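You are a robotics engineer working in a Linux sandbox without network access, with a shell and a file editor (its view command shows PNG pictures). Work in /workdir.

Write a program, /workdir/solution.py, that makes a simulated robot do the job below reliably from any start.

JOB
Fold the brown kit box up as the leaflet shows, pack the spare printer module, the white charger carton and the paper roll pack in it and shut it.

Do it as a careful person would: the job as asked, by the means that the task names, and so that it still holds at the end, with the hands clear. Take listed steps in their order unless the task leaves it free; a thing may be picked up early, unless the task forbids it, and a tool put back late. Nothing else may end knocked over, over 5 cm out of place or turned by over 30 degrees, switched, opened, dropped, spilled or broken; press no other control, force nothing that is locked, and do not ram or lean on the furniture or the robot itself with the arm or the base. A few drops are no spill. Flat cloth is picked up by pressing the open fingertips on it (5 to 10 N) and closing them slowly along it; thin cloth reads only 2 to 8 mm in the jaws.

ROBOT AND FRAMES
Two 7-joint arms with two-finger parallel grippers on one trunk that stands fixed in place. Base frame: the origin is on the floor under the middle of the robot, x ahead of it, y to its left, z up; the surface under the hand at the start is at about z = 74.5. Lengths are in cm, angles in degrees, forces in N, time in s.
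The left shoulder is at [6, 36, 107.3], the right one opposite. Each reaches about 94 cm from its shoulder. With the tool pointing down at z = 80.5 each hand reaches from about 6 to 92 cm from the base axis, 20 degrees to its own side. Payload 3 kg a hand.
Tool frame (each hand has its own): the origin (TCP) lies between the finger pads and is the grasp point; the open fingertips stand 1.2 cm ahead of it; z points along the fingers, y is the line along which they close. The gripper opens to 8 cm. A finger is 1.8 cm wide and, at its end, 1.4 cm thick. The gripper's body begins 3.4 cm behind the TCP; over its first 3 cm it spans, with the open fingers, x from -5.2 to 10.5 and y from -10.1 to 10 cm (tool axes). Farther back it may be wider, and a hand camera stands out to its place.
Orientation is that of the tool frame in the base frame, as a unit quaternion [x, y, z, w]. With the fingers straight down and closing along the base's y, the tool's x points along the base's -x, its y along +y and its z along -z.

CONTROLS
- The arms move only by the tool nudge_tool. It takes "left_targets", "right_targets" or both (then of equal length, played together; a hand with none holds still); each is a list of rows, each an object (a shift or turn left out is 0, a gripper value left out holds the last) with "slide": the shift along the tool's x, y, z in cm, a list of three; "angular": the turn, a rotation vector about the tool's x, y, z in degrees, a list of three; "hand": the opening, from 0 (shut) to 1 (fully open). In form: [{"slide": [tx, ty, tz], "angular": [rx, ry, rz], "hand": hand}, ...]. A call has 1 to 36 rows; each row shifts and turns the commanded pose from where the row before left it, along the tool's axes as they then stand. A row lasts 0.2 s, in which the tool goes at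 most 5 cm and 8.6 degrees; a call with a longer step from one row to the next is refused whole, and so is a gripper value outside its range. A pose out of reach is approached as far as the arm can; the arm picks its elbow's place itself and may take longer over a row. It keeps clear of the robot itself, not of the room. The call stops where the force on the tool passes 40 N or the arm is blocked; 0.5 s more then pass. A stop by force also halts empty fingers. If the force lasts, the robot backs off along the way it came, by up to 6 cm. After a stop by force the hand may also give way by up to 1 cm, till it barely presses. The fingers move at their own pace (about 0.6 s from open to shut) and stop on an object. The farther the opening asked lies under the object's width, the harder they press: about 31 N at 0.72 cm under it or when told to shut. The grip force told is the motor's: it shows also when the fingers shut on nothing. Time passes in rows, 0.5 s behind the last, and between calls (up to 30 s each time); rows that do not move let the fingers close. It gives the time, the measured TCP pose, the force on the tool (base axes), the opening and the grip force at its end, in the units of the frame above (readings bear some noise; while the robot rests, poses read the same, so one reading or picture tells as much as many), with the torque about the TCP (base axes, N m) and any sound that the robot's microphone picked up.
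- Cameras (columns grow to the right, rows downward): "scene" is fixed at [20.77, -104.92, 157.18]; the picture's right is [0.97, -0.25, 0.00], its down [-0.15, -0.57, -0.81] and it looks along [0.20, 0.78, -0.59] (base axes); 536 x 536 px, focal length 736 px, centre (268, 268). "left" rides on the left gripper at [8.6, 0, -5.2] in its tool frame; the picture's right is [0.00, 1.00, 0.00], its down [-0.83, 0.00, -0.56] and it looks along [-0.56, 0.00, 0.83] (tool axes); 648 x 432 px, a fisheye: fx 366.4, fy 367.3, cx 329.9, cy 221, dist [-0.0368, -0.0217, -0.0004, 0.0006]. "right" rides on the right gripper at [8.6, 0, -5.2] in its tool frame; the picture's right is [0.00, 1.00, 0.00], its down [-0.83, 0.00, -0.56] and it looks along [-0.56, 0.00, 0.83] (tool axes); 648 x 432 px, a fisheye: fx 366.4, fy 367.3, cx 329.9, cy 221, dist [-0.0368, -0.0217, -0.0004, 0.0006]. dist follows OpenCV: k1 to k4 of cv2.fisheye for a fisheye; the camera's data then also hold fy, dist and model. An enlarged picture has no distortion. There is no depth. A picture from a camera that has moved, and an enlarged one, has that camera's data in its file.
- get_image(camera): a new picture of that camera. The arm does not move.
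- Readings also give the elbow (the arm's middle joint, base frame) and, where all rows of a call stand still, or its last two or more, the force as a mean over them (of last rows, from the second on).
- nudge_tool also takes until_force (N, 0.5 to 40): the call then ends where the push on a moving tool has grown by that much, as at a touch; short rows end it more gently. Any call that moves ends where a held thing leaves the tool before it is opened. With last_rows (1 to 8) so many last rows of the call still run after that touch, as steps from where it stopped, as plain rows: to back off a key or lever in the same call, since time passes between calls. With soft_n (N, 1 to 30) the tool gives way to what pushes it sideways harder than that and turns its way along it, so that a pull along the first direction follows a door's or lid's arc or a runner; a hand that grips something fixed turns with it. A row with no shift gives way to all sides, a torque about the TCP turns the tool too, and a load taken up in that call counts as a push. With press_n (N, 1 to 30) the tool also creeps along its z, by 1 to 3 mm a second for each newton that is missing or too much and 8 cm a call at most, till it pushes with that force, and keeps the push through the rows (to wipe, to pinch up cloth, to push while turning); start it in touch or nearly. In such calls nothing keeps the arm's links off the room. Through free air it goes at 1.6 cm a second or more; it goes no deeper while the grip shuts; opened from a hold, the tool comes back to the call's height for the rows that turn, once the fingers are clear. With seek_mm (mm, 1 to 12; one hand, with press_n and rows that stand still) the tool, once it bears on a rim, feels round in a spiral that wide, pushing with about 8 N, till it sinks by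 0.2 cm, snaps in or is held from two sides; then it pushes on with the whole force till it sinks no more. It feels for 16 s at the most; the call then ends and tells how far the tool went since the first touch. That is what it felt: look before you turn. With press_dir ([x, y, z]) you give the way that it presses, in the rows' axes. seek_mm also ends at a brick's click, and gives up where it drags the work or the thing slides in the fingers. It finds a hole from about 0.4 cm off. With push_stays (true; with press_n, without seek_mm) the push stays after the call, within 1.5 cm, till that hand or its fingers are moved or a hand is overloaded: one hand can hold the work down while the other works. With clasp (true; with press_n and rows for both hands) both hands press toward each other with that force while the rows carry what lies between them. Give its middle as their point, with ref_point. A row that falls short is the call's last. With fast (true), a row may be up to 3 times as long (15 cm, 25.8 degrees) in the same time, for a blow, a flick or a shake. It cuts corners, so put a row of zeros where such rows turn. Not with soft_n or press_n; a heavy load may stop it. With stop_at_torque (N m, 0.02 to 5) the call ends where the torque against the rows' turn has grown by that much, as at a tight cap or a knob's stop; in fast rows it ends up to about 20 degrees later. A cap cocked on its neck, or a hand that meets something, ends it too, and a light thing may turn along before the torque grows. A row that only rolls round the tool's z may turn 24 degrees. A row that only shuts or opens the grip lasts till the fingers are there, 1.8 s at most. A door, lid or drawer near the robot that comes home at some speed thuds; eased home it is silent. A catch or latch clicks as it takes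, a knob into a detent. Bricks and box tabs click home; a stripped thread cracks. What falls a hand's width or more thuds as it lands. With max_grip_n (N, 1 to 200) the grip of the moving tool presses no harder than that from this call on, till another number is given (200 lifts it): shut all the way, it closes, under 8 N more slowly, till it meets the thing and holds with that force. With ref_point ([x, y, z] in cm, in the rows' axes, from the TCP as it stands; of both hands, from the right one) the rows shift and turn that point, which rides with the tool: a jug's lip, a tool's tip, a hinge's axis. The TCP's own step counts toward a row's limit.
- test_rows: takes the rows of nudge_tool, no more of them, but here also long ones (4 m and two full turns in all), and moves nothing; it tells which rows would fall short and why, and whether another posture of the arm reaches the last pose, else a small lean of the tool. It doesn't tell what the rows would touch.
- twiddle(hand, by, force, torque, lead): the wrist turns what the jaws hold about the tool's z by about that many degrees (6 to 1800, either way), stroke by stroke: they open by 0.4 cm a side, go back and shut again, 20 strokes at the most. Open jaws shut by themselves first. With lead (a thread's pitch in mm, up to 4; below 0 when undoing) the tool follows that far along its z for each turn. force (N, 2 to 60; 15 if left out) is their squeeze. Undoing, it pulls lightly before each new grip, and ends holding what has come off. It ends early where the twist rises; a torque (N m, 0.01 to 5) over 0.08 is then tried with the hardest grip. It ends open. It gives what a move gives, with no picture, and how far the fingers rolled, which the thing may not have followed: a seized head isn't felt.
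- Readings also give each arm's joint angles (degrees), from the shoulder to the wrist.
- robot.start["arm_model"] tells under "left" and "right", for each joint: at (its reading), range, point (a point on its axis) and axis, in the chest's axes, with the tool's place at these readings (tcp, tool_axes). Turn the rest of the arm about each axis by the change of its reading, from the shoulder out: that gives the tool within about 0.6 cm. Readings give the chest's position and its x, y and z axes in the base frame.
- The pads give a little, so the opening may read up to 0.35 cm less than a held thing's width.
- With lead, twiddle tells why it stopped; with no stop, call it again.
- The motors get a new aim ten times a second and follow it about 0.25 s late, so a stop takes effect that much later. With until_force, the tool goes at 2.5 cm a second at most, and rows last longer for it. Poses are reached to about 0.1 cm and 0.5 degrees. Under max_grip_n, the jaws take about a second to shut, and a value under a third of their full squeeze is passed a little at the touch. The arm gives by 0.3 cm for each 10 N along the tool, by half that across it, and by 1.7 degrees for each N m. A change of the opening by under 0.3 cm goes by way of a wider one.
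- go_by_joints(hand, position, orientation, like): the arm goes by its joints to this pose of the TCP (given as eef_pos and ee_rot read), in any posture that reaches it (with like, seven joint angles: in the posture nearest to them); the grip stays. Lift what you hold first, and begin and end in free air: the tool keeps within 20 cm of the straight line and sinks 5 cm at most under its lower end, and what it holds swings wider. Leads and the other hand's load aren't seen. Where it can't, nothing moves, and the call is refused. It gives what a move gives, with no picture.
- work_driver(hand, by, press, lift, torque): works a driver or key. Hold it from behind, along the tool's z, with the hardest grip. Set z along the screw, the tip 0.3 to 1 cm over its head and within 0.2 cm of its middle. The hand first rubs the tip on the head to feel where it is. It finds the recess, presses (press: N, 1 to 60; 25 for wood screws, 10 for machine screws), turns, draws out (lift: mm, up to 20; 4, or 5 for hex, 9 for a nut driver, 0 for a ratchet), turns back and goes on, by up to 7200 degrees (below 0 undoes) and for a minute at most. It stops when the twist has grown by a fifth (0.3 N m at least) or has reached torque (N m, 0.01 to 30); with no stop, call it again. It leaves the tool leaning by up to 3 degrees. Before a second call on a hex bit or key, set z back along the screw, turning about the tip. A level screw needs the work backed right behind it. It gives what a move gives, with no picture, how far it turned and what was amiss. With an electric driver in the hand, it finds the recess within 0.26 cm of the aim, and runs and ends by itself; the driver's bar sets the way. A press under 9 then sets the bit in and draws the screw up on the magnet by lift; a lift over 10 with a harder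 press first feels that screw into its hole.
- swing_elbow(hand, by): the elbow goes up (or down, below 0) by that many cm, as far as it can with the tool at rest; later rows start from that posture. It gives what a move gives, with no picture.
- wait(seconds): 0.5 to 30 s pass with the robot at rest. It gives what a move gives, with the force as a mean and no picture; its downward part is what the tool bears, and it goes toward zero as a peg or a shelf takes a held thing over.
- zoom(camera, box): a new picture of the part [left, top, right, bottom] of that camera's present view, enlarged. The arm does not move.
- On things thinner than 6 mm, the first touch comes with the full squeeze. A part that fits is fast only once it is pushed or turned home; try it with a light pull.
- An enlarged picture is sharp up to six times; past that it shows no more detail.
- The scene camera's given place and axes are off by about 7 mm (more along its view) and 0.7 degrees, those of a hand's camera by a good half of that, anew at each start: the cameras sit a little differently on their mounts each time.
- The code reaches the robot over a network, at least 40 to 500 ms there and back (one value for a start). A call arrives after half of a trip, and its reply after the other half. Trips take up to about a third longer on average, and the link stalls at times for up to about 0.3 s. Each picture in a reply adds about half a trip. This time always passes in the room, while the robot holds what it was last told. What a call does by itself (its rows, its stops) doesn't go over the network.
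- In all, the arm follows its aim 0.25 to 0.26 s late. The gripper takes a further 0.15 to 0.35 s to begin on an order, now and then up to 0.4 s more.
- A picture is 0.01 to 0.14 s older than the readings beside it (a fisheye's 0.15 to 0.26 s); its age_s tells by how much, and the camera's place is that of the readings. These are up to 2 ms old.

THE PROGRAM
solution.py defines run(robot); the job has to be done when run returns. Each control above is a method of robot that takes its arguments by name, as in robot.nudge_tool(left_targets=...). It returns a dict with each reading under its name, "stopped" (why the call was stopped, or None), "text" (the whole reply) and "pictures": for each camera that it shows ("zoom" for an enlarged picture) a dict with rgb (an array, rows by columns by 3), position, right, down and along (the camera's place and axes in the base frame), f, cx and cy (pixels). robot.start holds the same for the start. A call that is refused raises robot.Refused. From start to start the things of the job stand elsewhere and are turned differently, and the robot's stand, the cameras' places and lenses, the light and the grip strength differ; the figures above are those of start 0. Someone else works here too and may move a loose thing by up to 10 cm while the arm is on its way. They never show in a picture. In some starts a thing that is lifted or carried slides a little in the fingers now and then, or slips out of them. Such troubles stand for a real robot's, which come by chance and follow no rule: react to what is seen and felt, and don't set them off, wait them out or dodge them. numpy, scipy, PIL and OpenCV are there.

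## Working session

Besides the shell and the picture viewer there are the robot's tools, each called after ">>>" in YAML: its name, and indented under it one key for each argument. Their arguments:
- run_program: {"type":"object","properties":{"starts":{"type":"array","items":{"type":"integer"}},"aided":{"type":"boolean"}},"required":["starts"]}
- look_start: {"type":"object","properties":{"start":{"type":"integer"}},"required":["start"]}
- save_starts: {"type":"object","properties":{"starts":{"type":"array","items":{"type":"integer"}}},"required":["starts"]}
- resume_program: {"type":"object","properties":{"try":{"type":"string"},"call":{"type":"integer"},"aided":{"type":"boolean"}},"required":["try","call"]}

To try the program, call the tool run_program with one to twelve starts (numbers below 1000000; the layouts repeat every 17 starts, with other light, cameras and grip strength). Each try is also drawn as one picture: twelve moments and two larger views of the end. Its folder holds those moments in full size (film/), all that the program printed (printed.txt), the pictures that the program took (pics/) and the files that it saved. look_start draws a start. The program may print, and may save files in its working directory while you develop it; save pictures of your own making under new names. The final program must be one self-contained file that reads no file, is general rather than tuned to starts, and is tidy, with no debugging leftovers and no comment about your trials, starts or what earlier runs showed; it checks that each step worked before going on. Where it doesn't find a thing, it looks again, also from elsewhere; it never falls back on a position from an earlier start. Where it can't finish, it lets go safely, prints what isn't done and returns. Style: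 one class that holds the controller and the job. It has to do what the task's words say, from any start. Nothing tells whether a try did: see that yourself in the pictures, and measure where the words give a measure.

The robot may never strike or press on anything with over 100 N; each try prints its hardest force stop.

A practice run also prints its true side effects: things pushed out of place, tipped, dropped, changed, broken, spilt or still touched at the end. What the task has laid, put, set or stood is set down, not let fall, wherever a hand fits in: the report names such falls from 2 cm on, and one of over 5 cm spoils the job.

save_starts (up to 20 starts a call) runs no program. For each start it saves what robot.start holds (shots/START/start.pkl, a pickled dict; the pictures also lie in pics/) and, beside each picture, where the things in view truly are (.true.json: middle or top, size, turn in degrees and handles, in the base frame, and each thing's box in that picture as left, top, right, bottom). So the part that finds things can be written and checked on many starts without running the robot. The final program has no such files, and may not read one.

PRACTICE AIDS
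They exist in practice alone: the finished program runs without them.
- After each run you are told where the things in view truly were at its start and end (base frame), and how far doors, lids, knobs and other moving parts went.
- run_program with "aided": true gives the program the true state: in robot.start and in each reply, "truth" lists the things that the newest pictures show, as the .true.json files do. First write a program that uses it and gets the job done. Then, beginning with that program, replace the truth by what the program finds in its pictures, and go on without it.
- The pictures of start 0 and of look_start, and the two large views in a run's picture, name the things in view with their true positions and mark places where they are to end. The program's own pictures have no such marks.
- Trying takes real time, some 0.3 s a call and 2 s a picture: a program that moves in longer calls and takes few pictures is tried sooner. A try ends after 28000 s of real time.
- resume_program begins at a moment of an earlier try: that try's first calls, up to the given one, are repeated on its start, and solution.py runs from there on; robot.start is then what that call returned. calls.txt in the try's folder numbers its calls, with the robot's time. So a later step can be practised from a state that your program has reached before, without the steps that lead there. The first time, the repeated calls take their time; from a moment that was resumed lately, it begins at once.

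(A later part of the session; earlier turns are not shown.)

View /workdir/pics/v.png

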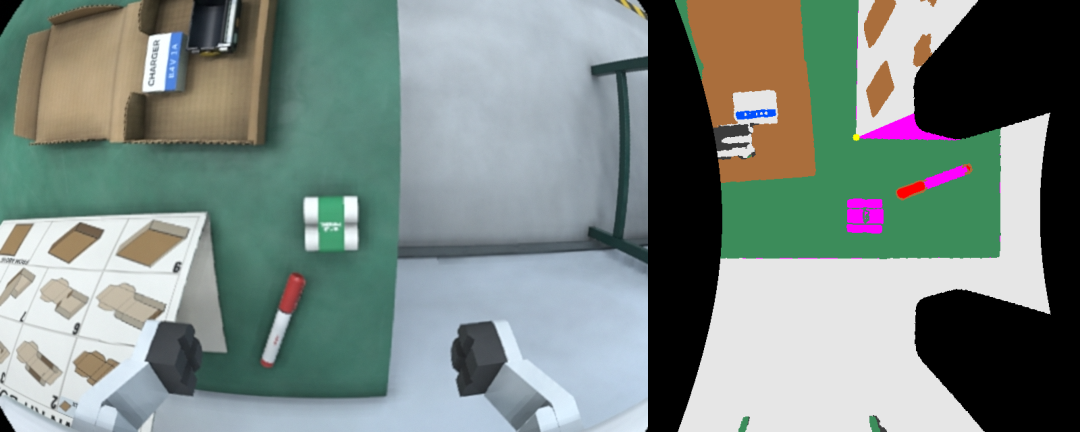

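```bash
cd /workdir && wc -l src/*.py && cat src/c_see.py
```

```text
  195 src/a_head.py
  209 src/b_ctl.py
  329 src/c_see.py
  840 src/d_job.py
   88 src/dev.py
 1661 total
    # ------------------------------------------------------------------ seeing

    def shoot(self, hand, centre, half=40, height=0.):
        """Takes a picture with a hand's camera and redraws it as a map of the table around the centre.

        With a height, the map is of the plane that far over the table, which then stands in for it.
        """
        picture = self.robot.get_image(camera=hand)['pictures'][hand]
        opening = self.reply[f'{hand}_opening']
        classes, brownness = self.classify(picture['rgb'])
        for side in (-1, 1):
            finger = np.array([(x * width, side * (opening / 2 + y), z) for x in (-1, 1)
                               for width, thickness, z in ((.9, 1.4, 1.2), (1.3, 2.8, -3.4)) for y in (0, thickness)])
            outline = cv2.convexHull(project(picture, (finger - CAMERA) @ CAMERA_AXES)).astype(np.int32)
            cv2.fillConvexPoly(classes, outline, UNSEEN)
            cv2.polylines(classes, [outline], True, UNSEEN, 44)
        return self.redraw(SimpleNamespace(hand=hand, picture=picture, layers=(classes, brownness), height=height,
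                                           corner=np.asarray(centre[:2], float) - half, width=2 * half))

    def redraw(self, shot):
        """Draws a shot's map by what is now known of its camera's mount."""
        shot.eye, shot.axes = self.camera(shot, self.mounts[shot.hand])
        shot.eye[2] -= shot.height
        steps = np.arange(0, shot.width, CELL)
        cells = np.stack(np.broadcast_arrays(shot.corner[0] + steps, shot.corner[1] + steps[:, None], TABLE), -1)
        pixels = project(shot.picture, (cells - shot.eye) @ shot.axes)
        shot.classes = cv2.remap(shot.layers[0], pixels, None, cv2.INTER_NEAREST)
        shot.brownness = cv2.remap(shot.layers[1], pixels, None, cv2.INTER_LINEAR)
        shot.card = (shot.classes == BROWN).astype(np.float32) - (shot.classes == MAT)
        return shot

    @staticmethod
    def camera(shot, mount):
        """The camera's place and axes, with the shift and turn of its mount put right."""
        axes = np.column_stack([shot.picture[key] for key in ('right', 'down', 'along')])
        return (shot.picture['position'] + axes @ mount[:3],
                axes @ Rotation.from_rotvec(mount[3:], degrees=True).as_matrix())

    @staticmethod
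    def classify(rgb):
        """Each pixel's colour class, and a measure that runs from -1 on the mat to 1 on card."""
        red, green, blue = np.moveaxis(cv2.GaussianBlur(rgb.astype(np.float32), (0, 0), .8) + 6, -1, 0)
        tint = np.stack([(green - red) / (green + red), (green - blue) / (green + blue)], -1)
        bright = (red + green + blue) / 3
        on_mat = (tint[..., 0] > .09) & (tint[..., 1] > -.06) & (bright > 35)
        mat = np.median(tint[on_mat], 0) if on_mat.sum() > 2000 else np.array([.2, .08])
        card = mat + [-.28, .055]  # a camera's colour cast shifts all tints alike
        grey = (mat + card) / 2 - [.06, .105]
        samples = [mat, card, grey, mat + [.16, .1], grey + [.3, -.25], grey + [-.08, .55], grey + [-.5, 0]]
        classes = np.argmin([np.sum((tint - sample) ** 2, -1) for sample in samples], 0).astype(np.uint8) + MAT
        lit = np.median(bright[on_mat]) if on_mat.any() else bright.mean()
        brownness = (1 - 2 * (tint[..., 0] - card[0]) / (mat[0] - card[0])).astype(np.float32)
        near_mat, near_card = (cv2.dilate(np.uint8(classes == kind), np.ones((7, 7))) > 0 for kind in (MAT, BROWN))
        blurred = (classes == PALE) & near_mat & near_card  # where the two mix, they look grey
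        classes[blurred] = np.where(brownness[blurred] > 0, BROWN, MAT)
        classes[(classes == PALE) & (bright < .62 * lit) | (bright < .22 * lit)] = DARK
        return classes, brownness

    @staticmethod
    def fill(shot, bodies, shape=None, corner=None):
        """The cells of a map that convex bodies, given by their corners, cover."""
        mask = np.zeros(shape or shot.classes.shape, np.uint8)
        for corners in bodies:
            cells = (shadow(corners.reshape(-1, 3), shot.eye) - (shot.corner if corner is None else corner)) / CELL
            cv2.fillConvexPoly(mask, cv2.convexHull(np.round(cells * 16).astype(np.int32)), 1, shift=4)
        return mask

    def silhouette(self, shot, place, folds, panels=PANELS, floor=0.):
        return self.fill(shot, [placed(prism(PANELS[name][3], CARD) @ axes.T + shift + floor * UP, place)
                                for name, (axes, shift) in folded(folds).items() if name in panels])

    def rim(self, place, folds):
        """Points along all panels' edges, on both faces of the card, and the edges' directions."""
        points, directions = [], []
        for name, (axes, shift) in folded(folds).items():
            spots, along = self.rim_spots[name]
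            points.append(spots @ axes.T + shift)
            directions.append(along @ axes.T)
        return placed(np.concatenate(points, 1), place), np.concatenate(directions) @ turn(UP, place[2]).T

    @staticmethod
    def spots_along(outline):
        spots, along = [], []
        for start, end in zip(outline, np.roll(outline, -1, 0)):
            length = np.linalg.norm(end - start)
            for distance in np.arange(.45, length - .4, .5):
                spots.append(start + (end - start) * distance / length)
                along.append((*(end - start) / length, 0))
        return prism(spots, CARD), np.array(along)

    def match_edges(self, shot, place, folds, reach):
        """Pairs the model's outline with the places where card gives way to the mat."""
        def read(cells, where, order=0):
            return map_coordinates(cells, np.moveaxis((where - shot.corner) / CELL, -1, 0)[::-1], order=order)

        points, directions = self.rim(place, folds)
        seen = shadow(points, shot.eye)
        normals = (shadow(points[0] + .01 * directions, shot.eye) - seen[0])[:, ::-1] * [1, -1]
        lengths = np.linalg.norm(normals, axis=1, keepdims=True)
        normals /= np.maximum(lengths, 1e-9)
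        covered, middle = self.silhouette(shot, place, folds), seen.mean(0)
        normals[read(covered, middle + .45 * normals) > 0] *= -1
        outer = np.where((np.sum((seen[1] - seen[0]) * normals, 1) > 0)[:, None], seen[1], seen[0])
        free = lengths[:, 0] > .003
        for distance in (.2, .5, .9):
            free &= read(covered, outer + distance * normals) == 0
        for distance in (-.9, .9):
            free &= np.isin(read(shot.classes, outer + distance * normals), (MAT, BROWN))
        offsets = np.arange(-reach - .4, reach + .45, .1)
        lines = outer[:, None] + offsets[:, None] * normals[:, None]
        value, kind = read(shot.brownness, lines, 1), read(shot.classes, lines)
        crossing = (value[:, 4:-5] > 0) & (value[:, 5:-4] <= 0) & (kind[:, 1:-8] == BROWN) & (kind[:, 9:] == MAT)
        nearest = np.argmin(np.where(crossing, np.abs(offsets[4:-5]), np.inf), 1) + 4
        index = np.flatnonzero(free & crossing.any(1))
        inside, outside = value[index, nearest[index]], value[index, nearest[index] + 1]
        found = lines[index, nearest[index]] + (.1 * inside / (inside - outside))[:, None] * normals[index]
        rays = (np.column_stack([found, np.full(len(found), TABLE)]) - shot.eye) @ shot.axes
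        return SimpleNamespace(index=index, normals=normals[index], rays=rays, wanted=int(free.sum()))

    def fit_box(self, shots, place, folds, hands=()):
        """Refines the box's place, its bent creases and the mounts of these hands' cameras from the outline.

        Returns them with the share of the outline that lies where the model has it.
        """
        loose = [name for name, angle in folds.items() if angle]
        start = np.concatenate([place, [folds[name] for name in loose], *(self.mounts[hand] for hand in hands)])
        stiffness = (.12 / np.concatenate([[50.] * 3, [6.] * len(loose), [.5] * 6 * len(hands)])) ** 2

        def unpack(values):
            mounts = dict(zip(hands, values[3 + len(loose):].reshape(-1, 6)))
            return values[:3], {**folds, **dict(zip(loose, values[3:]))}, {**self.mounts, **mounts}

        def gaps(values):
            place, folds, mounts = unpack(values)
            points, result = self.rim(place, folds)[0], []
            for shot, match in zip(shots, matches):
                eye, axes = self.camera(shot, mounts[shot.hand])
                away = shadow(points[:, match.index], eye) - shadow(eye + match.rays @ axes.T, eye)
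                result.append(np.sum(away * match.normals, -1).max(0))
            return np.concatenate(result)

        values = start
        for reach in (1.6, 1., .6, .3):
            matches = [self.match_edges(shot, *unpack(values)[:2], reach + .6 * bool(hands)) for shot in shots]
            if sum(len(match.index) for match in matches) < 30:
                return (*unpack(start), 0.)
            for _ in range(2):
                gap, slopes = gaps(values), approx_fprime(values, gaps, .001)
                weighted = slopes.T / (1 + (3 * gap / reach) ** 2)
                values = values - np.linalg.solve(weighted @ slopes + np.diag(stiffness),
                                                  weighted @ gap + stiffness * (values - start))
        return (*unpack(values), np.sum(np.abs(gaps(values)) < .25) / sum(match.wanted for match in matches))

    def search_box(self, shot, headings):
        """The place, anywhere on the map, at which the box in its present shape covers the most card."""
        def coarse(cells):
            return cv2.resize(cells.astype(np.float32), None, fx=.25, fy=.25, interpolation=cv2.INTER_AREA)

        card, best = cv2.copyMakeBorder(coarse(shot.card), *[20] * 4, cv2.BORDER_CONSTANT, value=0), None
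        middle = shot.corner + CELL * len(shot.card) / 2
        for heading in headings:
            mask = coarse(self.silhouette(shot, (*middle, heading), self.folds))
            left, top, width, height = cv2.boundingRect((mask > 0).astype(np.uint8))
            scores = cv2.matchTemplate(card, mask[top:top + height, left:left + width], cv2.TM_CCORR)
            _, score, _, spot = cv2.minMaxLoc(scores)
            if best is None or score > best[0]:
                best = score, np.array([*(middle + 4 * CELL * (np.subtract(spot, (left, top)) - 20)), heading])
        return best[1]

    def scan_creases(self, shot, place, unsure):
        """The folds, with those angles of the unsure creases at which the box covers the most card."""
        def merit(folds):
            return (np.sum(card * self.silhouette(shot, place, folds)) * CELL ** 2
                    - .03 * sum(abs(folds[name] - self.folds[name]) for name in unsure))

        off_table = shot.corner[0] + CELL * np.arange(len(shot.card)) < self.edge
        card, folds = shot.card - off_table * np.isin(shot.classes, (PALE, DARK)), self.folds
        if 'back wall' in unsure:
            folds = max(({**folds, 'back wall': wall, 'lid': lid} for wall in np.arange(1., 92, 9)
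                         for lid in np.arange(1., 100, 9)), key=merit)
        for name in unsure:
            folds = max(({**folds, name: angle} for angle in np.arange(-31. if 'ear' in name.split() else 1., 112, 4)),
                        key=merit)
        return folds

    def locate(self, shot, *unsure):
        """Finds the box in a shot, with the angles of the unsure creases; tells whether it was found."""
        def guesses():
            yield self.fit_box([shot], self.place, self.folds)[0]
            yield self.place
            yield self.fit_box([shot], self.search_box(shot, self.place[2] + np.arange(-45, 46, 3)), self.folds)[0]

        fits = []
        for guess in guesses():
            fits.append(self.fit_box([shot], guess, self.scan_creases(shot, guess, unsure)))
            if fits[-1][3] > .9:
                break
        place, folds, _, share = max(fits, key=lambda fit: fit[3])
        if share > .84:
            self.place = place
            self.folds.update({name: folds[name] for name in ('back wall', 'lid', *unsure)})
        return share > .84

    @staticmethod
    def table_in(shot):
        """The cells of a map that lie within the outline of the mat."""
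        table = np.zeros_like(shot.classes)
        mat = cv2.morphologyEx((shot.classes == MAT).astype(np.uint8), cv2.MORPH_OPEN, np.ones((25, 25)))
        return cv2.fillConvexPoly(table, cv2.convexHull(cv2.findNonZero(mat)), 1) if mat.any() else table

    def best_spot(self, shot, evidence, clutter, near, within):
        """The spot of the table with the most evidence for a thing and the least clutter round it, or None."""
        ring = (disc_mean(clutter, 8) * 64 - disc_mean(clutter, 6) * 36) / 28
        allowed = self.table_in(shot)
        if near is not None:
            seen = (shadow(np.array([*near[:2], TABLE + 2]), shot.eye) - shot.corner) / CELL
            allowed &= cv2.circle(np.zeros_like(allowed), seen.astype(int).tolist(), int(within / CELL), 1, -1)
        _, score, _, spot = cv2.minMaxLoc((evidence - 1.5 * ring) * allowed)
        return shot.corner + CELL * np.array(spot) if score > .4 else None

    def find_thing(self, shot, name, near=None, floor=0.):
        """The place (x, y, heading of its first side) of a thing that lies flat in a shot, or None."""
        classes, pale = shot.classes, shot.classes == PALE
        if name == MODULE:
            evidence = disc_mean(classes == DARK, 2.8) / .7
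        elif name == CARTON:
            evidence = (.6 * disc_mean(pale | (classes == BLUE), 2.6) - 2 * disc_mean(classes == GREEN, 3.5)
                        + np.minimum(.4, 4 * disc_mean(classes == BLUE, 3.5)))
        else:
            evidence = np.minimum(disc_mean(classes == GREEN, 3.2) / .35, disc_mean(pale, 3.2) / .25).clip(0, 1.2)
        spot = self.best_spot(shot, evidence, pale | (classes == DARK), near, 14)
        return None if spot is None else self.fit_thing(shot, name, self.table_in(shot), spot, floor)

    def fit_thing(self, shot, name, region, spot, floor, headings=range(0, 180, 15)):
        """The place about a spot of the map at which a thing covers most of its colours in a region, or None."""
        body, height = body_of(name), THINGS[name].size[2]
        size, corner = int(18 / CELL), spot - 9
        centre = ((corner - shot.corner) / CELL + (size - 1) / 2).tolist()

        def patch(cells):
            return cv2.getRectSubPix(cells.astype(np.float32), (size, size), centre)

        own = np.isin(shot.classes, THINGS[name].colours) * region
        signs = cv2.GaussianBlur(patch(own - np.abs(shot.card)), (0, 0), 1.5)

        def cover(place):
            return self.fill(shot, [placed(body + floor * UP, place)], signs.shape, corner)

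        def misfit(place):
            return -np.sum(signs * cover(place))

        middle = spot + (shot.eye[:2] - spot) * (floor + height / 2) / (shot.eye[2] - TABLE)
        starts = sorted(((*middle, heading) for heading in headings), key=misfit)[:4]
        place = min((minimize(misfit, start, method='Nelder-Mead', options=dict(
            initial_simplex=start + np.vstack([np.zeros(3), np.diag([.6, .6, 8])]), xatol=.03, fatol=2))
            for start in starts), key=lambda result: result.fun).x
        if name == ROLLS:
            band = np.argwhere(patch(shot.classes == GREEN) * cover(place) > .5)[:, ::-1]
            if len(band) > 20 and np.var(band @ level(place[2])[:2]) < np.var(band @ level(place[2] + 90)[:2]):
                place[2] += 90
        return place if -misfit(place) > .4 * cover(place).sum() else None

    def signs_of(self, shot, name):
        """A map that is 1 on a thing's colours and -1 on mat and card, but 0 on other things and off the table."""
        others = [placed(body_of(other, .3), self.things[other]) for other in self.things if other != name]
        if self.leaflet is not None:
            others.append(prism(self.leaflet, 0) + TABLE * UP + [[(0, 0, 0)], [(12 * LEAFLET_SLOPE, 0, 12)]])
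        return (np.isin(shot.classes, THINGS[name].colours) * self.table_in(shot) * (1 - self.fill(shot, others))
                - np.abs(shot.card) * (1 - self.silhouette(shot, self.place, self.folds, WALLS)))

    def fit_lie(self, shots, name, spot):
        """How a thing near a spot must lie to cover its colours best: its middle and its sides' directions."""
        signs = [cv2.GaussianBlur(self.signs_of(shot, name), (0, 0), 2) for shot in shots]

        def lie(values, sides):
            return values[:3], Rotation.from_rotvec(values[3:], degrees=True).as_matrix() @ sides

        def misfit(values, sides):
            middle, sides = lie(values, sides)
            corners = middle + corners_of(name, sides)
            sunk = max(0, TABLE - corners[:, 2].min())
            return 300 * sunk - sum(np.sum(sign * self.fill(shot, [corners])) for shot, sign in zip(shots, signs))

        def refine(values, sides, rounds):
            simplex = values + np.vstack([np.zeros(6), np.diag([.8, .8, .8, 15, 15, 15])])
            result = minimize(misfit, values, (sides,), 'Nelder-Mead',
                              options=dict(initial_simplex=simplex, maxfev=rounds))
            return result.fun, result.x, sides

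        tips = [turn(X, angle) for angle in range(0, 360, 45)] + [turn(Y, angle) for angle in (-45, 45, 90)]
        fits = [(0, np.array([*spot, TABLE + 2.5, 0, 0, 0]), turn(UP, heading) @ tip)
                for heading in range(0, 360, 45) for tip in tips]
        for count, rounds in ((len(fits), 50), (16, 200), (4, 300)):
            fits = sorted((refine(*fit[1:], rounds) for fit in fits[:count]), key=lambda fit: fit[0])
        return lie(*fits[0][1:])

    @staticmethod
    def borders(shots, before, after):
        """The points at which, going away from the robot, one colour class gives way to another."""
        points = []
        for shot in shots:
            first, second = (np.isin(shot.classes, kinds) for kinds in (before, after))
            step = first[:, :-12] & first[:, 3:-9] & second[:, 8:-4] & second[:, 12:]
            points.append(shot.corner + CELL * (np.argwhere(step[::4])[:, ::-1] * [1, 4] + [6, 0]))
        return np.concatenate(points)

    def find_leaflet(self, shots):
        """The ends of the leaflet's foot, the right one first, or None."""
        points = self.borders(shots, (MAT,), (PALE,))
        points = points[(points[:, 0] > 50) & (points[:, 0] < 90) & (points[:, 1] > -62)]
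        best = points[:0]
        for heading in range(-40, 41):
            depth = points @ level(heading)[:2]
            counts, edges = np.histogram(depth, np.arange(0, 130, .5))
            middle = edges[np.argmax(np.convolve(counts, [1, 2, 1], 'same'))] + .25
            if np.sum(np.abs(depth - middle) < .75) > len(best):
                best = points[np.abs(depth - middle) < .75]
        if len(best) < 60:
            return None
        line, ends = np.polyfit(best[:, 1], best[:, 0], 1), np.percentile(best[:, 1], [1, 99])
        return np.column_stack([np.polyval(line, ends), ends])

    def find_table_edge(self, shots):
        """The x at which the table begins."""
        points = self.borders(shots, (PALE, DARK), (MAT,))
        points = points[(points[:, 0] < 48) & (points[:, 1] > -55)]
        counts, edges = np.histogram(points[:, 0], np.arange(0, 50, 1.5))
        return edges[np.argmax(counts)] + .75
```

```bash
cd /workdir && sed -n 1,420p src/d_job.py
```

```text
    # ------------------------------------------------------------------ looking

    @staticmethod
    def viewpoint(target, distance, heading=180., lean=30.):
        """The tool pose, with open fingers, whose camera looks at a point of the table from this distance."""
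        axes = pointing_down(level(heading), level(heading), -lean)
        eye = np.array([*target[:2], TABLE]) - distance * axes @ CAMERA_AXES[:, 2]
        return eye - axes @ CAMERA, axes, WIDEST

    def look(self, hand, target, distance, heading=180., lean=30., half=40., clear=False):
        """Takes a shot of the table around the target; with clear, the other hand makes way."""
        goals = {other: self.standby(other) for other in HANDS if clear}
        self.travel(exact=False, **{**goals, hand: self.viewpoint(target, distance, heading, lean)})
        self.untwist()
        return self.shoot(hand, target, half)

    def is_free(self, hand):
        return not self.holding and not self.pinning[hand]

    def look_at_box(self, *unsure, middle=(0, -7), heading=180., lean=30.):
        """Measures the box's place and the angles of the unsure creases, from farther away if need be."""
        target = placed((*middle, 0), self.place)
        for distance, swing in ((38, 0), (46, 35), (50, -35)):
            shot = self.look('right', target, distance, heading + swing, lean, clear=self.is_free('left'))
            if self.locate(shot, *unsure):
                return shot
        raise RuntimeError('the box is not to be seen')

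    def look_around_blank(self, overview):
        """Takes shots of the flat blank from several sides with both cameras; gives them and its rough place."""
        self.travel(exact=False, left=self.viewpoint((52, 20), 52, lean=15),
                    right=self.viewpoint(overview, 52, lean=15))
        shots = [self.shoot('right', (52, -22), 45), self.shoot('left', (52, 5))]
        place = self.search_box(shots[0], np.arange(-90, 90, 3))
        shots += [self.look('right', placed((0, -7, 0), place), 38, heading, 25) for heading in (270, 350)]
        self.travel(exact=False, right=self.standby('right'), left=self.viewpoint((52, 2), 52, lean=15))
        return [*shots, self.shoot('left', (52, -5)), self.look('left', placed((0, 6, 0), place), 32, 100, 20)], place

    def survey(self):
        """Finds the blank, the leaflet and the table's edge, and how both cameras sit on their mounts."""
        for overview in ((52, -26), (48, -16), (56, -34)):
            self.mounts = {hand: np.zeros(6) for hand in HANDS}
            shots, place = self.look_around_blank(overview)
            for _ in range(2):
                place, _, self.mounts, share = self.fit_box(shots, place, self.folds, HANDS)
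                shots = [self.redraw(shot) for shot in shots]
            if share > .84:
                self.place, self.leaflet, self.edge = place, self.find_leaflet(shots), self.find_table_edge(shots)
                self.stations = {name: self.station(*station) for name, station in STATIONS.items()}
                return True
        raise RuntimeError('the blank is not to be seen')

    def past_leaflet(self, points):
        """How far points stand past the leaflet's leaning face; negative ones are clear of it."""
        if self.leaflet is None:
            return np.full(len(points), -np.inf)
        along = unit(self.leaflet[1] - self.leaflet[0])
        offsets = points[:, :2] - self.leaflet.mean(0)
        beside = np.abs(offsets @ along) - np.linalg.norm(self.leaflet[1] - self.leaflet[0]) / 2 - 1
        return np.minimum(offsets @ [along[1], -along[0]] - LEAFLET_SLOPE * (points[:, 2] - TABLE), -beside)

    def station(self, place, reach):
        """Shifts a work station so that the box bears on the table and the work clears the leaflet."""
        place = np.array([max(place[0], self.edge + 9), *place[1:]], float)
        while self.past_leaflet(placed(reach, place)).max() > -.3 and place[0] > self.edge + 7:
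            place[0] -= .25
        return place

    def look_for_things(self, names):
        """Finds these things on the table, from other places too if need be; gives the first shot."""
        missing, first = set(names), None
        for target, heading in (((52, 14), 180), ((58, 0), 180), ((50, 26), 180), ((50, 8), 100), ((45, -12), 150)):
            shot = self.look('left', target, 48, heading, 15, clear=True)
            first = first or shot
            for name in sorted(missing):
                place = self.find_thing(shot, name)
                if place is not None:
                    self.things[name] = place
                    missing.remove(name)
            if not missing:
                return first
        raise RuntimeError(f'not to be seen: {", ".join(sorted(missing))}')

    def look_at_thing(self, name):
        """Measures a thing's place from close by."""
        for _ in range(3):
            target = self.things[name]
            away = target[:2] - SHOULDER['left']
            far = np.linalg.norm(away) > 66
            heading = 180 + np.degrees(np.arctan2(away[1], away[0])) * far
            shot = self.look('left', target, 28, heading, 3 if far else 22, half=24, clear=True)
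            place = self.find_thing(shot, name, near=target)
            if place is None:
                self.look_for_things([name])
                continue
            self.things[name] = place
            if np.linalg.norm(place[:2] - target[:2]) < 4:
                return
        raise RuntimeError(f'the {name} is not to be seen from close by')

    def look_at_dropped(self):
        """Measures from three sides how the dropped thing has landed."""
        name = self.dropped
        for heading in (180, 100, 260):
            shot = self.look('left', self.things[name], 42, heading, 22, clear=True)
            own = (self.signs_of(shot, name) > 0) & ((shot.classes == DARK) == (name == MODULE))
            spot = self.best_spot(shot, disc_mean(own, 2.4), own, self.things[name], 24)
            if spot is not None:
                shots = [self.look('left', spot, 30, side, 8, half=14) for side in (80, 180, 280)]
                middle, sides = self.fit_lie(shots, name, spot)
                self.things[name] = np.array([*middle[:2], np.degrees(np.arctan2(sides[1, 0], sides[0, 0]))])
                return middle, sides
        raise RuntimeError(f'the dropped {name} is not to be seen')

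    # ------------------------------------------------------------------ carrying things

    def is_in_tray(self, name):
        local = (self.things[name][:2] - self.place[:2]) @ self.axes[:2, :2]
        return self.folds['front wall'] > 80 and np.all(np.abs(local) < (9.7, 7.9))

    def crowding(self, name, fingers):
        """How far the corners of two fingers beside a thing reach into other things and the tray's walls."""
        depth = 0.
        for other in self.things.keys() - {name}:
            local = (fingers - placed((0, 0, 0), self.things[other])) @ turn(UP, self.things[other][2])
            depth += max(0, .3 - (np.abs(local[..., :2]) - np.divide(THINGS[other].size[:2], 2)).max(-1).min())
        if self.folds['front wall'] > 80:
            for corners in (fingers - placed((0, 0, 0), self.place)) @ self.axes:
                outside = (np.abs(corners[:, :2]) - (9.66, 7.55)).max(1)
                between_ears = np.all(np.abs(corners[:, 0]) < 3.4) and np.all(corners[:, 1] < 0)
                depth += max(0, 1 + (outside.max() if self.is_in_tray(name) else -outside.min())) * (not between_ears)
        return depth

    def grasps(self, name, wide=False, lie=None):
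        """The ways to grip a thing, flat or in a given lie, the best first; the cost grows with what is in the way.

        With wide, also those across its length. Each comes with the turn that lays the thing flat.
        """
        thing, place, options = THINGS[name], self.things[name], []
        middle, sides = lie or (placed(thing.size[2] / 2 * UP, place), turn(UP, place[2]))
        homeward, face = np.array([*SHOULDER['left'] - middle[:2], 0]), sides[:, 2] * np.copysign(1, sides[2, 2])
        lean = np.clip(3.5 * (np.linalg.norm(homeward) - 76), 0, 16)
        for quarter in range(0, 4, 1 if wide else 2):
            closing, width = sides[:, 1 - quarter % 2], thing.size[1 - quarter % 2]
            heading = (np.degrees(np.arctan2(closing[1], closing[0])) + 180 * (quarter // 2) - 30) % 360 - 60
            camera, opening = level(heading), min(WIDEST, width + 1.6)
            axes = pointing_down(camera, camera * np.sign(camera @ homeward), lean)
            tip = middle + (thing.size[2] / 2 - thing.depth) * UP - thing.off * camera * (not wide)
            tipped = np.degrees(np.arctan2(np.cross(face, UP) @ axes[:, 1], face[2]))
            righting = turn(axes[:, 1], np.clip(tipped, -38, 38))
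            fingers = tip + np.array([[(x, side * (opening / 2 + y), 0) for x in (-1, 1) for y in (0, 1.9)]
                                      for side in (-1, 1)]) @ axes.T
            cost = (max(0, self.past_leaflet(tip + (HAND_OUTLINE - TIP) @ axes.T).max() + 1)
                    + self.crowding(name, fingers) + lean / 8 * (1 - abs(camera @ unit(homeward))) + 3 * (heading < -15)
                    + 4 * max(0, abs(closing[2]) - .35) + 2 * max(0, -.25 - righting[2] @ camera))
            options.append(SimpleNamespace(
                name=name, cost=cost, liking=cost + .3 * (quarter % 2) + abs(heading - 180) / 900, heading=heading,
                lean=lean, pose=(tip - axes @ TIP, axes), width=width, opening=opening, across=quarter % 2,
                middle=middle, corners=corners_of(name, sides), righting=righting))
        return sorted(options, key=lambda option: option.liking)

    def is_awkward(self, name):
        """Tells whether a thing lies so that it cannot be gripped in the way in which it is packed."""
        grasp = self.grasps(name)[0]
        return grasp.cost > .2 or grasp.lean > 0

    def shift_of(self, name):
        """How far a thing under the left fingers has moved and turned since it was measured."""
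        place, height = self.things[name], THINGS[name].size[2]
        shot = self.shoot('left', place, 16, height)
        # Neither pale things behind it nor the tray's walls before it must draw the fit away.
        region = self.fill(shot, [placed(body_of(name, .3) - height * UP, place)])
        shot.card *= 1 - self.silhouette(shot, self.place, self.folds, WALLS, -height)
        spot = shadow(placed(height / 2 * DOWN, place), shot.eye)
        seen = self.fit_thing(shot, name, region, spot, -height, place[2:])
        if seen is None:
            return np.full(3, np.inf)
        return np.array([*(seen - place)[:2], (seen[2] - place[2] + 90) % 180 - 90])

    def pick(self, grasp):
        """Grips a thing and lifts it, over the tray's walls once these are up."""
        name, (position, axes) = grasp.name, grasp.pose
        top = grasp.middle[2] + grasp.corners[:, 2].max()
        self.fly('left', (np.array([*position[:2], top + 1 + TIP[2]]), axes, grasp.opening))
        sure = name == self.dropped or np.linalg.norm(self.things[name][:2] - self.doubted) < .7
        if not sure and np.any(np.abs(self.shift_of(name)) > (.8, .8, 12)):
            self.doubted = self.things[name][:2]
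            raise RuntimeError(f'the {name} is no longer where it was seen')
        if self.go('left', grasp.pose, step=.5, until_force=5) and self.pose('left')[0][2] > position[2] + .4:
            self.dropped = name
            raise RuntimeError(f'a finger met something beside the {name}')
        if abs(self.grip('left', 0, max_grip_n=20) - grasp.width) > (1 if name == self.dropped else .5):
            self.grip('left', grasp.opening, max_grip_n=200)
            self.dropped = name
            raise RuntimeError(f'the {name} was not between the fingers')
        grasp.width, self.load = self.reply['left_opening'], grasp
        self.shift('left', self.lift() * UP, step=2)

    def lift(self):
        return 6.4 if self.folds['front wall'] > 80 else 4.

    def set_down(self, grasp, pose):
        """Carries the gripped thing level to over a pose, lowers it till it stands and lets go."""
        (position, axes), (goal, goal_axes) = self.aim['left'], pose
        height = grasp.pose[0][2] + self.lift()
        self.go('left', (np.array([*position[:2], height]), axes), step=2)
        if self.leaflet is not None and position[0] > self.leaflet[1, 0] - 3:
            self.go('left', (np.array([self.leaflet[1, 0] - 3, position[1], height]), axes), step=3)
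        self.travel(0., left=(np.array([*goal[:2], height]), goal_axes))
        if abs(self.reply['left_opening'] - grasp.width) > 1:
            raise RuntimeError(f'the {grasp.name} slipped out')
        self.go('left', (np.array([*goal[:2], height - .3]), goal_axes), step=.5)
        self.go('left', (goal + .5 * DOWN, goal_axes), step=.3, until_force=3)
        if self.load and self.pose('left')[0][2] > goal[2] + 1.8:
            raise RuntimeError(f'the {grasp.name} met something on its way down')
        self.load = None
        self.grip('left', grasp.width + .6, max_grip_n=200)
        self.shift('left', 7 * UP, step=1.5)

    def clearances(self, points):
        """How far points lie outside the part of the table that the box and the fingers will sweep."""
        sweeps = [(self.place, 13, 11)] if self.folds['front wall'] > 80 else [
            (self.place, 13, 17), (self.stations['near side'], 17, 19.5), (self.stations['walls'], 17, 23),
            (self.stations['lid'], 14, 12)]
        corners = [placed([(x, y, 0) for x in (-wide, wide) for y in (-33, front)], place)
                   for place, wide, front in sweeps]
        area = cv2.convexHull(np.concatenate(corners)[:, :2].astype(np.float32))
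        return np.array([-cv2.pointPolygonTest(area, (float(x), float(y)), True) for x, y, *_ in points])

    def put_aside(self, name, shot, lie=None):
        """Moves a thing to the nearest free spot of the mat in a shot, turned so that it is easy to grip."""
        if not lie:
            self.look_at_thing(name)
        own = self.fill(shot, [placed(body_of(name, 1.5), self.things[name])])
        room = cv2.erode(((shot.classes == MAT) | (own > 0)).astype(np.uint8),
                         np.ones((int(9 / CELL), int(9.5 / CELL))), borderValue=0)
        spots = shot.corner + 8 * CELL * np.argwhere(room[::8, ::8])[:, ::-1]
        spots = [spot for spot, clearance in zip(spots, self.clearances(spots))
                 if clearance > 5.2 and 30 < np.linalg.norm(spot - SHOULDER['left']) < 70
                 and self.past_leaflet(np.array([[*spot, TABLE]]))[0] < -12
                 and all(np.linalg.norm(spot - place[:2]) > 9 for other, place in self.things.items() if other != name)]
        if not spots:
            raise RuntimeError(f'there is no room to put the {name} aside')
        spot = min(spots, key=lambda spot: np.linalg.norm(spot - self.things[name][:2]))
        grasp = self.grasps(name, True, lie)[0]
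        heading = min((90, 270) if grasp.across else (0, 180), key=lambda angle: abs(angle - grasp.heading))
        spin, (position, axes) = turn(UP, heading - grasp.heading) @ grasp.righting, grasp.pose
        middle = np.array([*spot, TABLE - np.min(grasp.corners @ spin[2])])
        self.pick(grasp)
        self.set_down(grasp, (middle + spin @ (position - grasp.middle), spin @ axes))
        self.things[name] = np.array([*spot, heading - 90 * grasp.across])

    def draw_along(self, name, lie):
        """Draws a thing in the tray to where the fingers can get beside it, by a light press on its top."""
        middle, sides = lie
        corners = middle + corners_of(name, sides)
        way = min((length * level(heading) for length in (1.5, 3) for heading in range(0, 360, 45)), key=lambda way: (
            self.grasps(name, True, (middle + way, sides))[0].cost + self.crowding(name, np.array([corners + way]))))
        over = np.array([*middle[:2], corners[:, 2].max() + 2.5])
        self.fly('left', (over, self.axes @ pointing_down(-X), 0))
        if self.shift('left', (over[2] - TABLE - 2) * DOWN, step=.3, until_force=2):
            self.shift('left', way @ self.axes, step=.25, rest=1, **self.pressing('left', DOWN, 3))
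        self.shift('left', 6 * UP, step=1)

    def retrieve(self):
        """Sees to it that the dropped thing lies flat on the mat, however and wherever it has landed."""
        name = self.dropped
        for count in range(6):
            middle, sides = lie = self.look_at_dropped()
            if abs(sides[2, 2]) > .94 and middle[2] < TABLE + 2.4 and not self.is_in_tray(name):
                self.dropped = None
                return
            if self.is_in_tray(name) and count < 3 and self.grasps(name, True, lie)[0].cost > .3:
                self.draw_along(name, lie)
            else:
                self.put_aside(name, self.look('left', (52, 14), 48, 180, 15), lie)
        raise RuntimeError(f'the dropped {name} does not come to lie flat')

    def clear_the_way(self):
        """Moves aside each thing that lies in the work area or could not be packed from where it lies."""
        if self.dropped:
            self.retrieve()
        for _ in range(7):
            shot = self.look_for_things(THINGS)
            in_the_way = dict(zip(self.things, self.clearances(self.things.values()) < 4.4))
            names = [name for name in THINGS if in_the_way[name] or self.is_awkward(name)]
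            if not names:
                return True
            self.put_aside(min(names, key=lambda name: self.grasps(name, wide=True)[0].liking - in_the_way[name]), shot)
        return False

    # ------------------------------------------------------------------ folding the tray

    def is_at(self, station, short=(1.3, 1.3, 3)):
        error = self.place - self.stations[station]
        return np.all(error < (1.3, 1.3, 3)) and np.all(-error < short)

    def slide(self, station):
        """Brings the box to a station and lets go of it. The flat blank may stop short of the leaflet's side."""
        goal = self.stations[station].copy()
        if self.folds['near side'] < 8:
            for _ in range(4):
                if self.is_at(station, (2.5, 1.5, 7.5)):
                    return
                if self.drag(goal):
                    goal -= np.clip(self.place - self.stations[station], (0, -1, 0), (1, 1, 2))
            raise RuntimeError('the blank does not slide to its station')
        if self.folds['near side'] > 65 and not self.is_at(station):
            self.carry(station)
            self.release()
            self.shift('left', 7 * UP)

    def drag(self, goal):
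        """Slides the flat blank, caged between the shut fingers in two of its inner corners.

        Tells whether the fingers went the whole way.
        """
        nook = np.array([9.2, -28.65, 0])
        tight = self.past_leaflet(placed(nook + (HAND_OUTLINE - CAMERA_CORNER) @ pointing_down(-X).T, self.place)).max()
        corners = {'left': (pointing_down(-X), BACK_CORNER, np.array([-9.35, 14.95, 0]), Y - X),
                   'right': (pointing_down(-X, -X, 12 * (tight > -1.5)), CAMERA_CORNER, nook, X - Y)}
        sag = dict.fromkeys(HANDS, 0.)

        def cage(play, height):
            return {hand: (*self.put(axes, edge, corner + play * away + (height + sag[hand]) * UP), 0)
                    for hand, (axes, edge, corner, away) in corners.items()}

        def lead(play, height, way=np.zeros(3), rows=1):
            poses = []
            for _ in range(rows):
                self.place = self.place + way / rows
                poses.append(cage(play, height))
            met = self.move(**{hand: [pose[hand] for pose in poses] for hand in HANDS},
                            step=.3 if rows == 1 else 2, until_force=12)
            for hand in HANDS:
                sag[hand] += .5 * (self.aim[hand][0][2] - self.pose(hand)[0][2] - sag[hand])
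            return met

        self.travel(**cage(.8, 1.2))
        way = goal - self.place
        count = int(np.linalg.norm(way * (1, 1, .5)) / 4) + 1
        stages = [(.8, .5), (.8, .2), (.2, .15), *[(.2, .15, way / count, 10)] * count]
        halted = any(lead(*stage) for stage in stages)
        self.move(**{hand: [(self.aim[hand][0] + self.axes @ (.8 * corners[hand][3] + rise * UP), self.aim[hand][1])
                            for rise in (.2, 1.2)] for hand in HANDS}, step=.3, until_force=40)
        self.look_at_box()
        return not halted

    def peel(self, hand, hinge, outward, length, top, lean, force):
        """Lifts a panel that lies flat on the table by its edge.

        The fingers push against the edge, walk it up by rocking from one to the other, get under it and rise.
        """
        gap, half = 2., 2.4
        flat = pointing_down(outward)
        along = flat[:, 1]
        first, second = BACK_CORNER + half * Y, BACK_CORNER - half * Y
        twist, rock = np.degrees(.13 / half), np.degrees(.3 / half)

        def axes(roll, yaw, leaning=0.):
            return (turn(np.cross(UP, outward), leaning) @ turn(np.cross(outward, along), yaw * twist)
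                    @ turn(np.cross(along, UP), roll * rock) @ flat)

        def height():
            return min(self.where(hand, (x, y, 1.24), True)[2] for x in (-.9, .9) for y in (-half, half))

        start = np.array([*(hinge + (length + .5) * outward + half * along)[:2], .7])
        self.fly(hand, (*self.put(axes(0, 1), first, start), gap))
        self.shift(hand, (.32 - height()) * UP, step=.2, rest=1)
        for _ in range(5):
            self.shift(hand, (.11 - height()) * UP, step=.12, rest=1)
            if self.shift(hand, -1.4 * outward, step=.15, until_force=2.5) and height() < .19:
                break
            self.shift(hand, (start - self.where(hand, first)) @ outward * outward, step=.3)
        else:
            raise RuntimeError('the edge of the card was not felt')
        self.stay(hand, 2, **self.pressing(hand, -outward, force))
        edge, pivot, way = self.where(hand, first) @ outward, self.where(hand, second), []
        for roll, yaw, give in ((.35, 1, .05), (.7, 1, .15), (1, 1, .25), (1, .4, .4), (1, 0, .6), (1, -.4, .4),
                                (1, -1, .25)):
            tool = axes(roll, yaw)
            behind = max(0, outward @ tool @ (second - first))
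            way.append(self.put(tool, second, pivot + outward * (edge - pivot @ outward - give / length + behind)))
        self.go(hand, *way, **self.pressing(hand, -outward, force))
        contact, lowest, way = second - .5 * UP, np.degrees(.6 / length), []
        origin = self.where(hand, contact)
        for part in np.linspace(0, 1, 10)[1:]:
            inward, rise = np.subtract(cos_sin(lowest + part * (top - lowest)), cos_sin(lowest)) * length
            way.append(self.put(axes(max(0, 1 - 1.5 * part), -min(1, 3 - 3 * part), lean * part), contact,
                                origin + (inward - .1 * rise) * outward + rise * UP))
        self.go(hand, *way, rest=1, **self.pressing(hand, -outward, force))

    def fold_side(self, side):
        """Creases a side well past upright, so that it springs back to upright."""
        sign, name = SIDES[side], f'{side} side'
        worker, holder = HANDS if side == 'near' else HANDS[::-1]
        self.slide(name)
        outward, hinge = sign * X, np.array([9.66 * sign, -5.5 * sign, CARD / 2])

        def under(angle, radius, lean):
            cos, sin = cos_sin(angle)
            return self.put(pointing_down(outward, outward, lean), BACK_CORNER,
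                            hinge + radius * (cos * outward + sin * UP) + CARD / 2 * (sin * outward - cos * UP))

        holding = pointing_down(-outward, -outward, 15 if side == 'near' else 0)
        self.travel(**{worker: self.put(pointing_down(outward), TIP, (17 * sign, -11 * sign, 11)),
                       holder: self.put(holding, TIP, (-6 * sign, 5.5 * sign, 11))})
        self.pin(holder, (-5 * sign, 4.4 * sign), holding, 4.8, 22)
        if self.folds[name] < 35:
            self.peel(worker, hinge, outward, 5.05 * cos_sin(self.folds[name])[0], 36, 20, 6)
        else:
            self.fly(worker, (*under(15, 6, 20), 2.))
        self.go(worker, *map(under, np.linspace(40, 161, 16), np.linspace(4.3, 4.2, 16), np.linspace(20, 28, 16)),
                step=1.5, rest=41)
        self.go(worker, *map(under, np.linspace(135, 75, 5), np.linspace(4.2, 4.6, 5), np.linspace(28, 15, 5)),
                step=1.5)
        self.shift(worker, (2 * sign, -5.5 * sign, 8))
        self.unpin(holder)
        self.folds.update({name: 90., f'{side} back ear': -25., f'{side} front ear': -25.})
        self.look_at_box(name)
```

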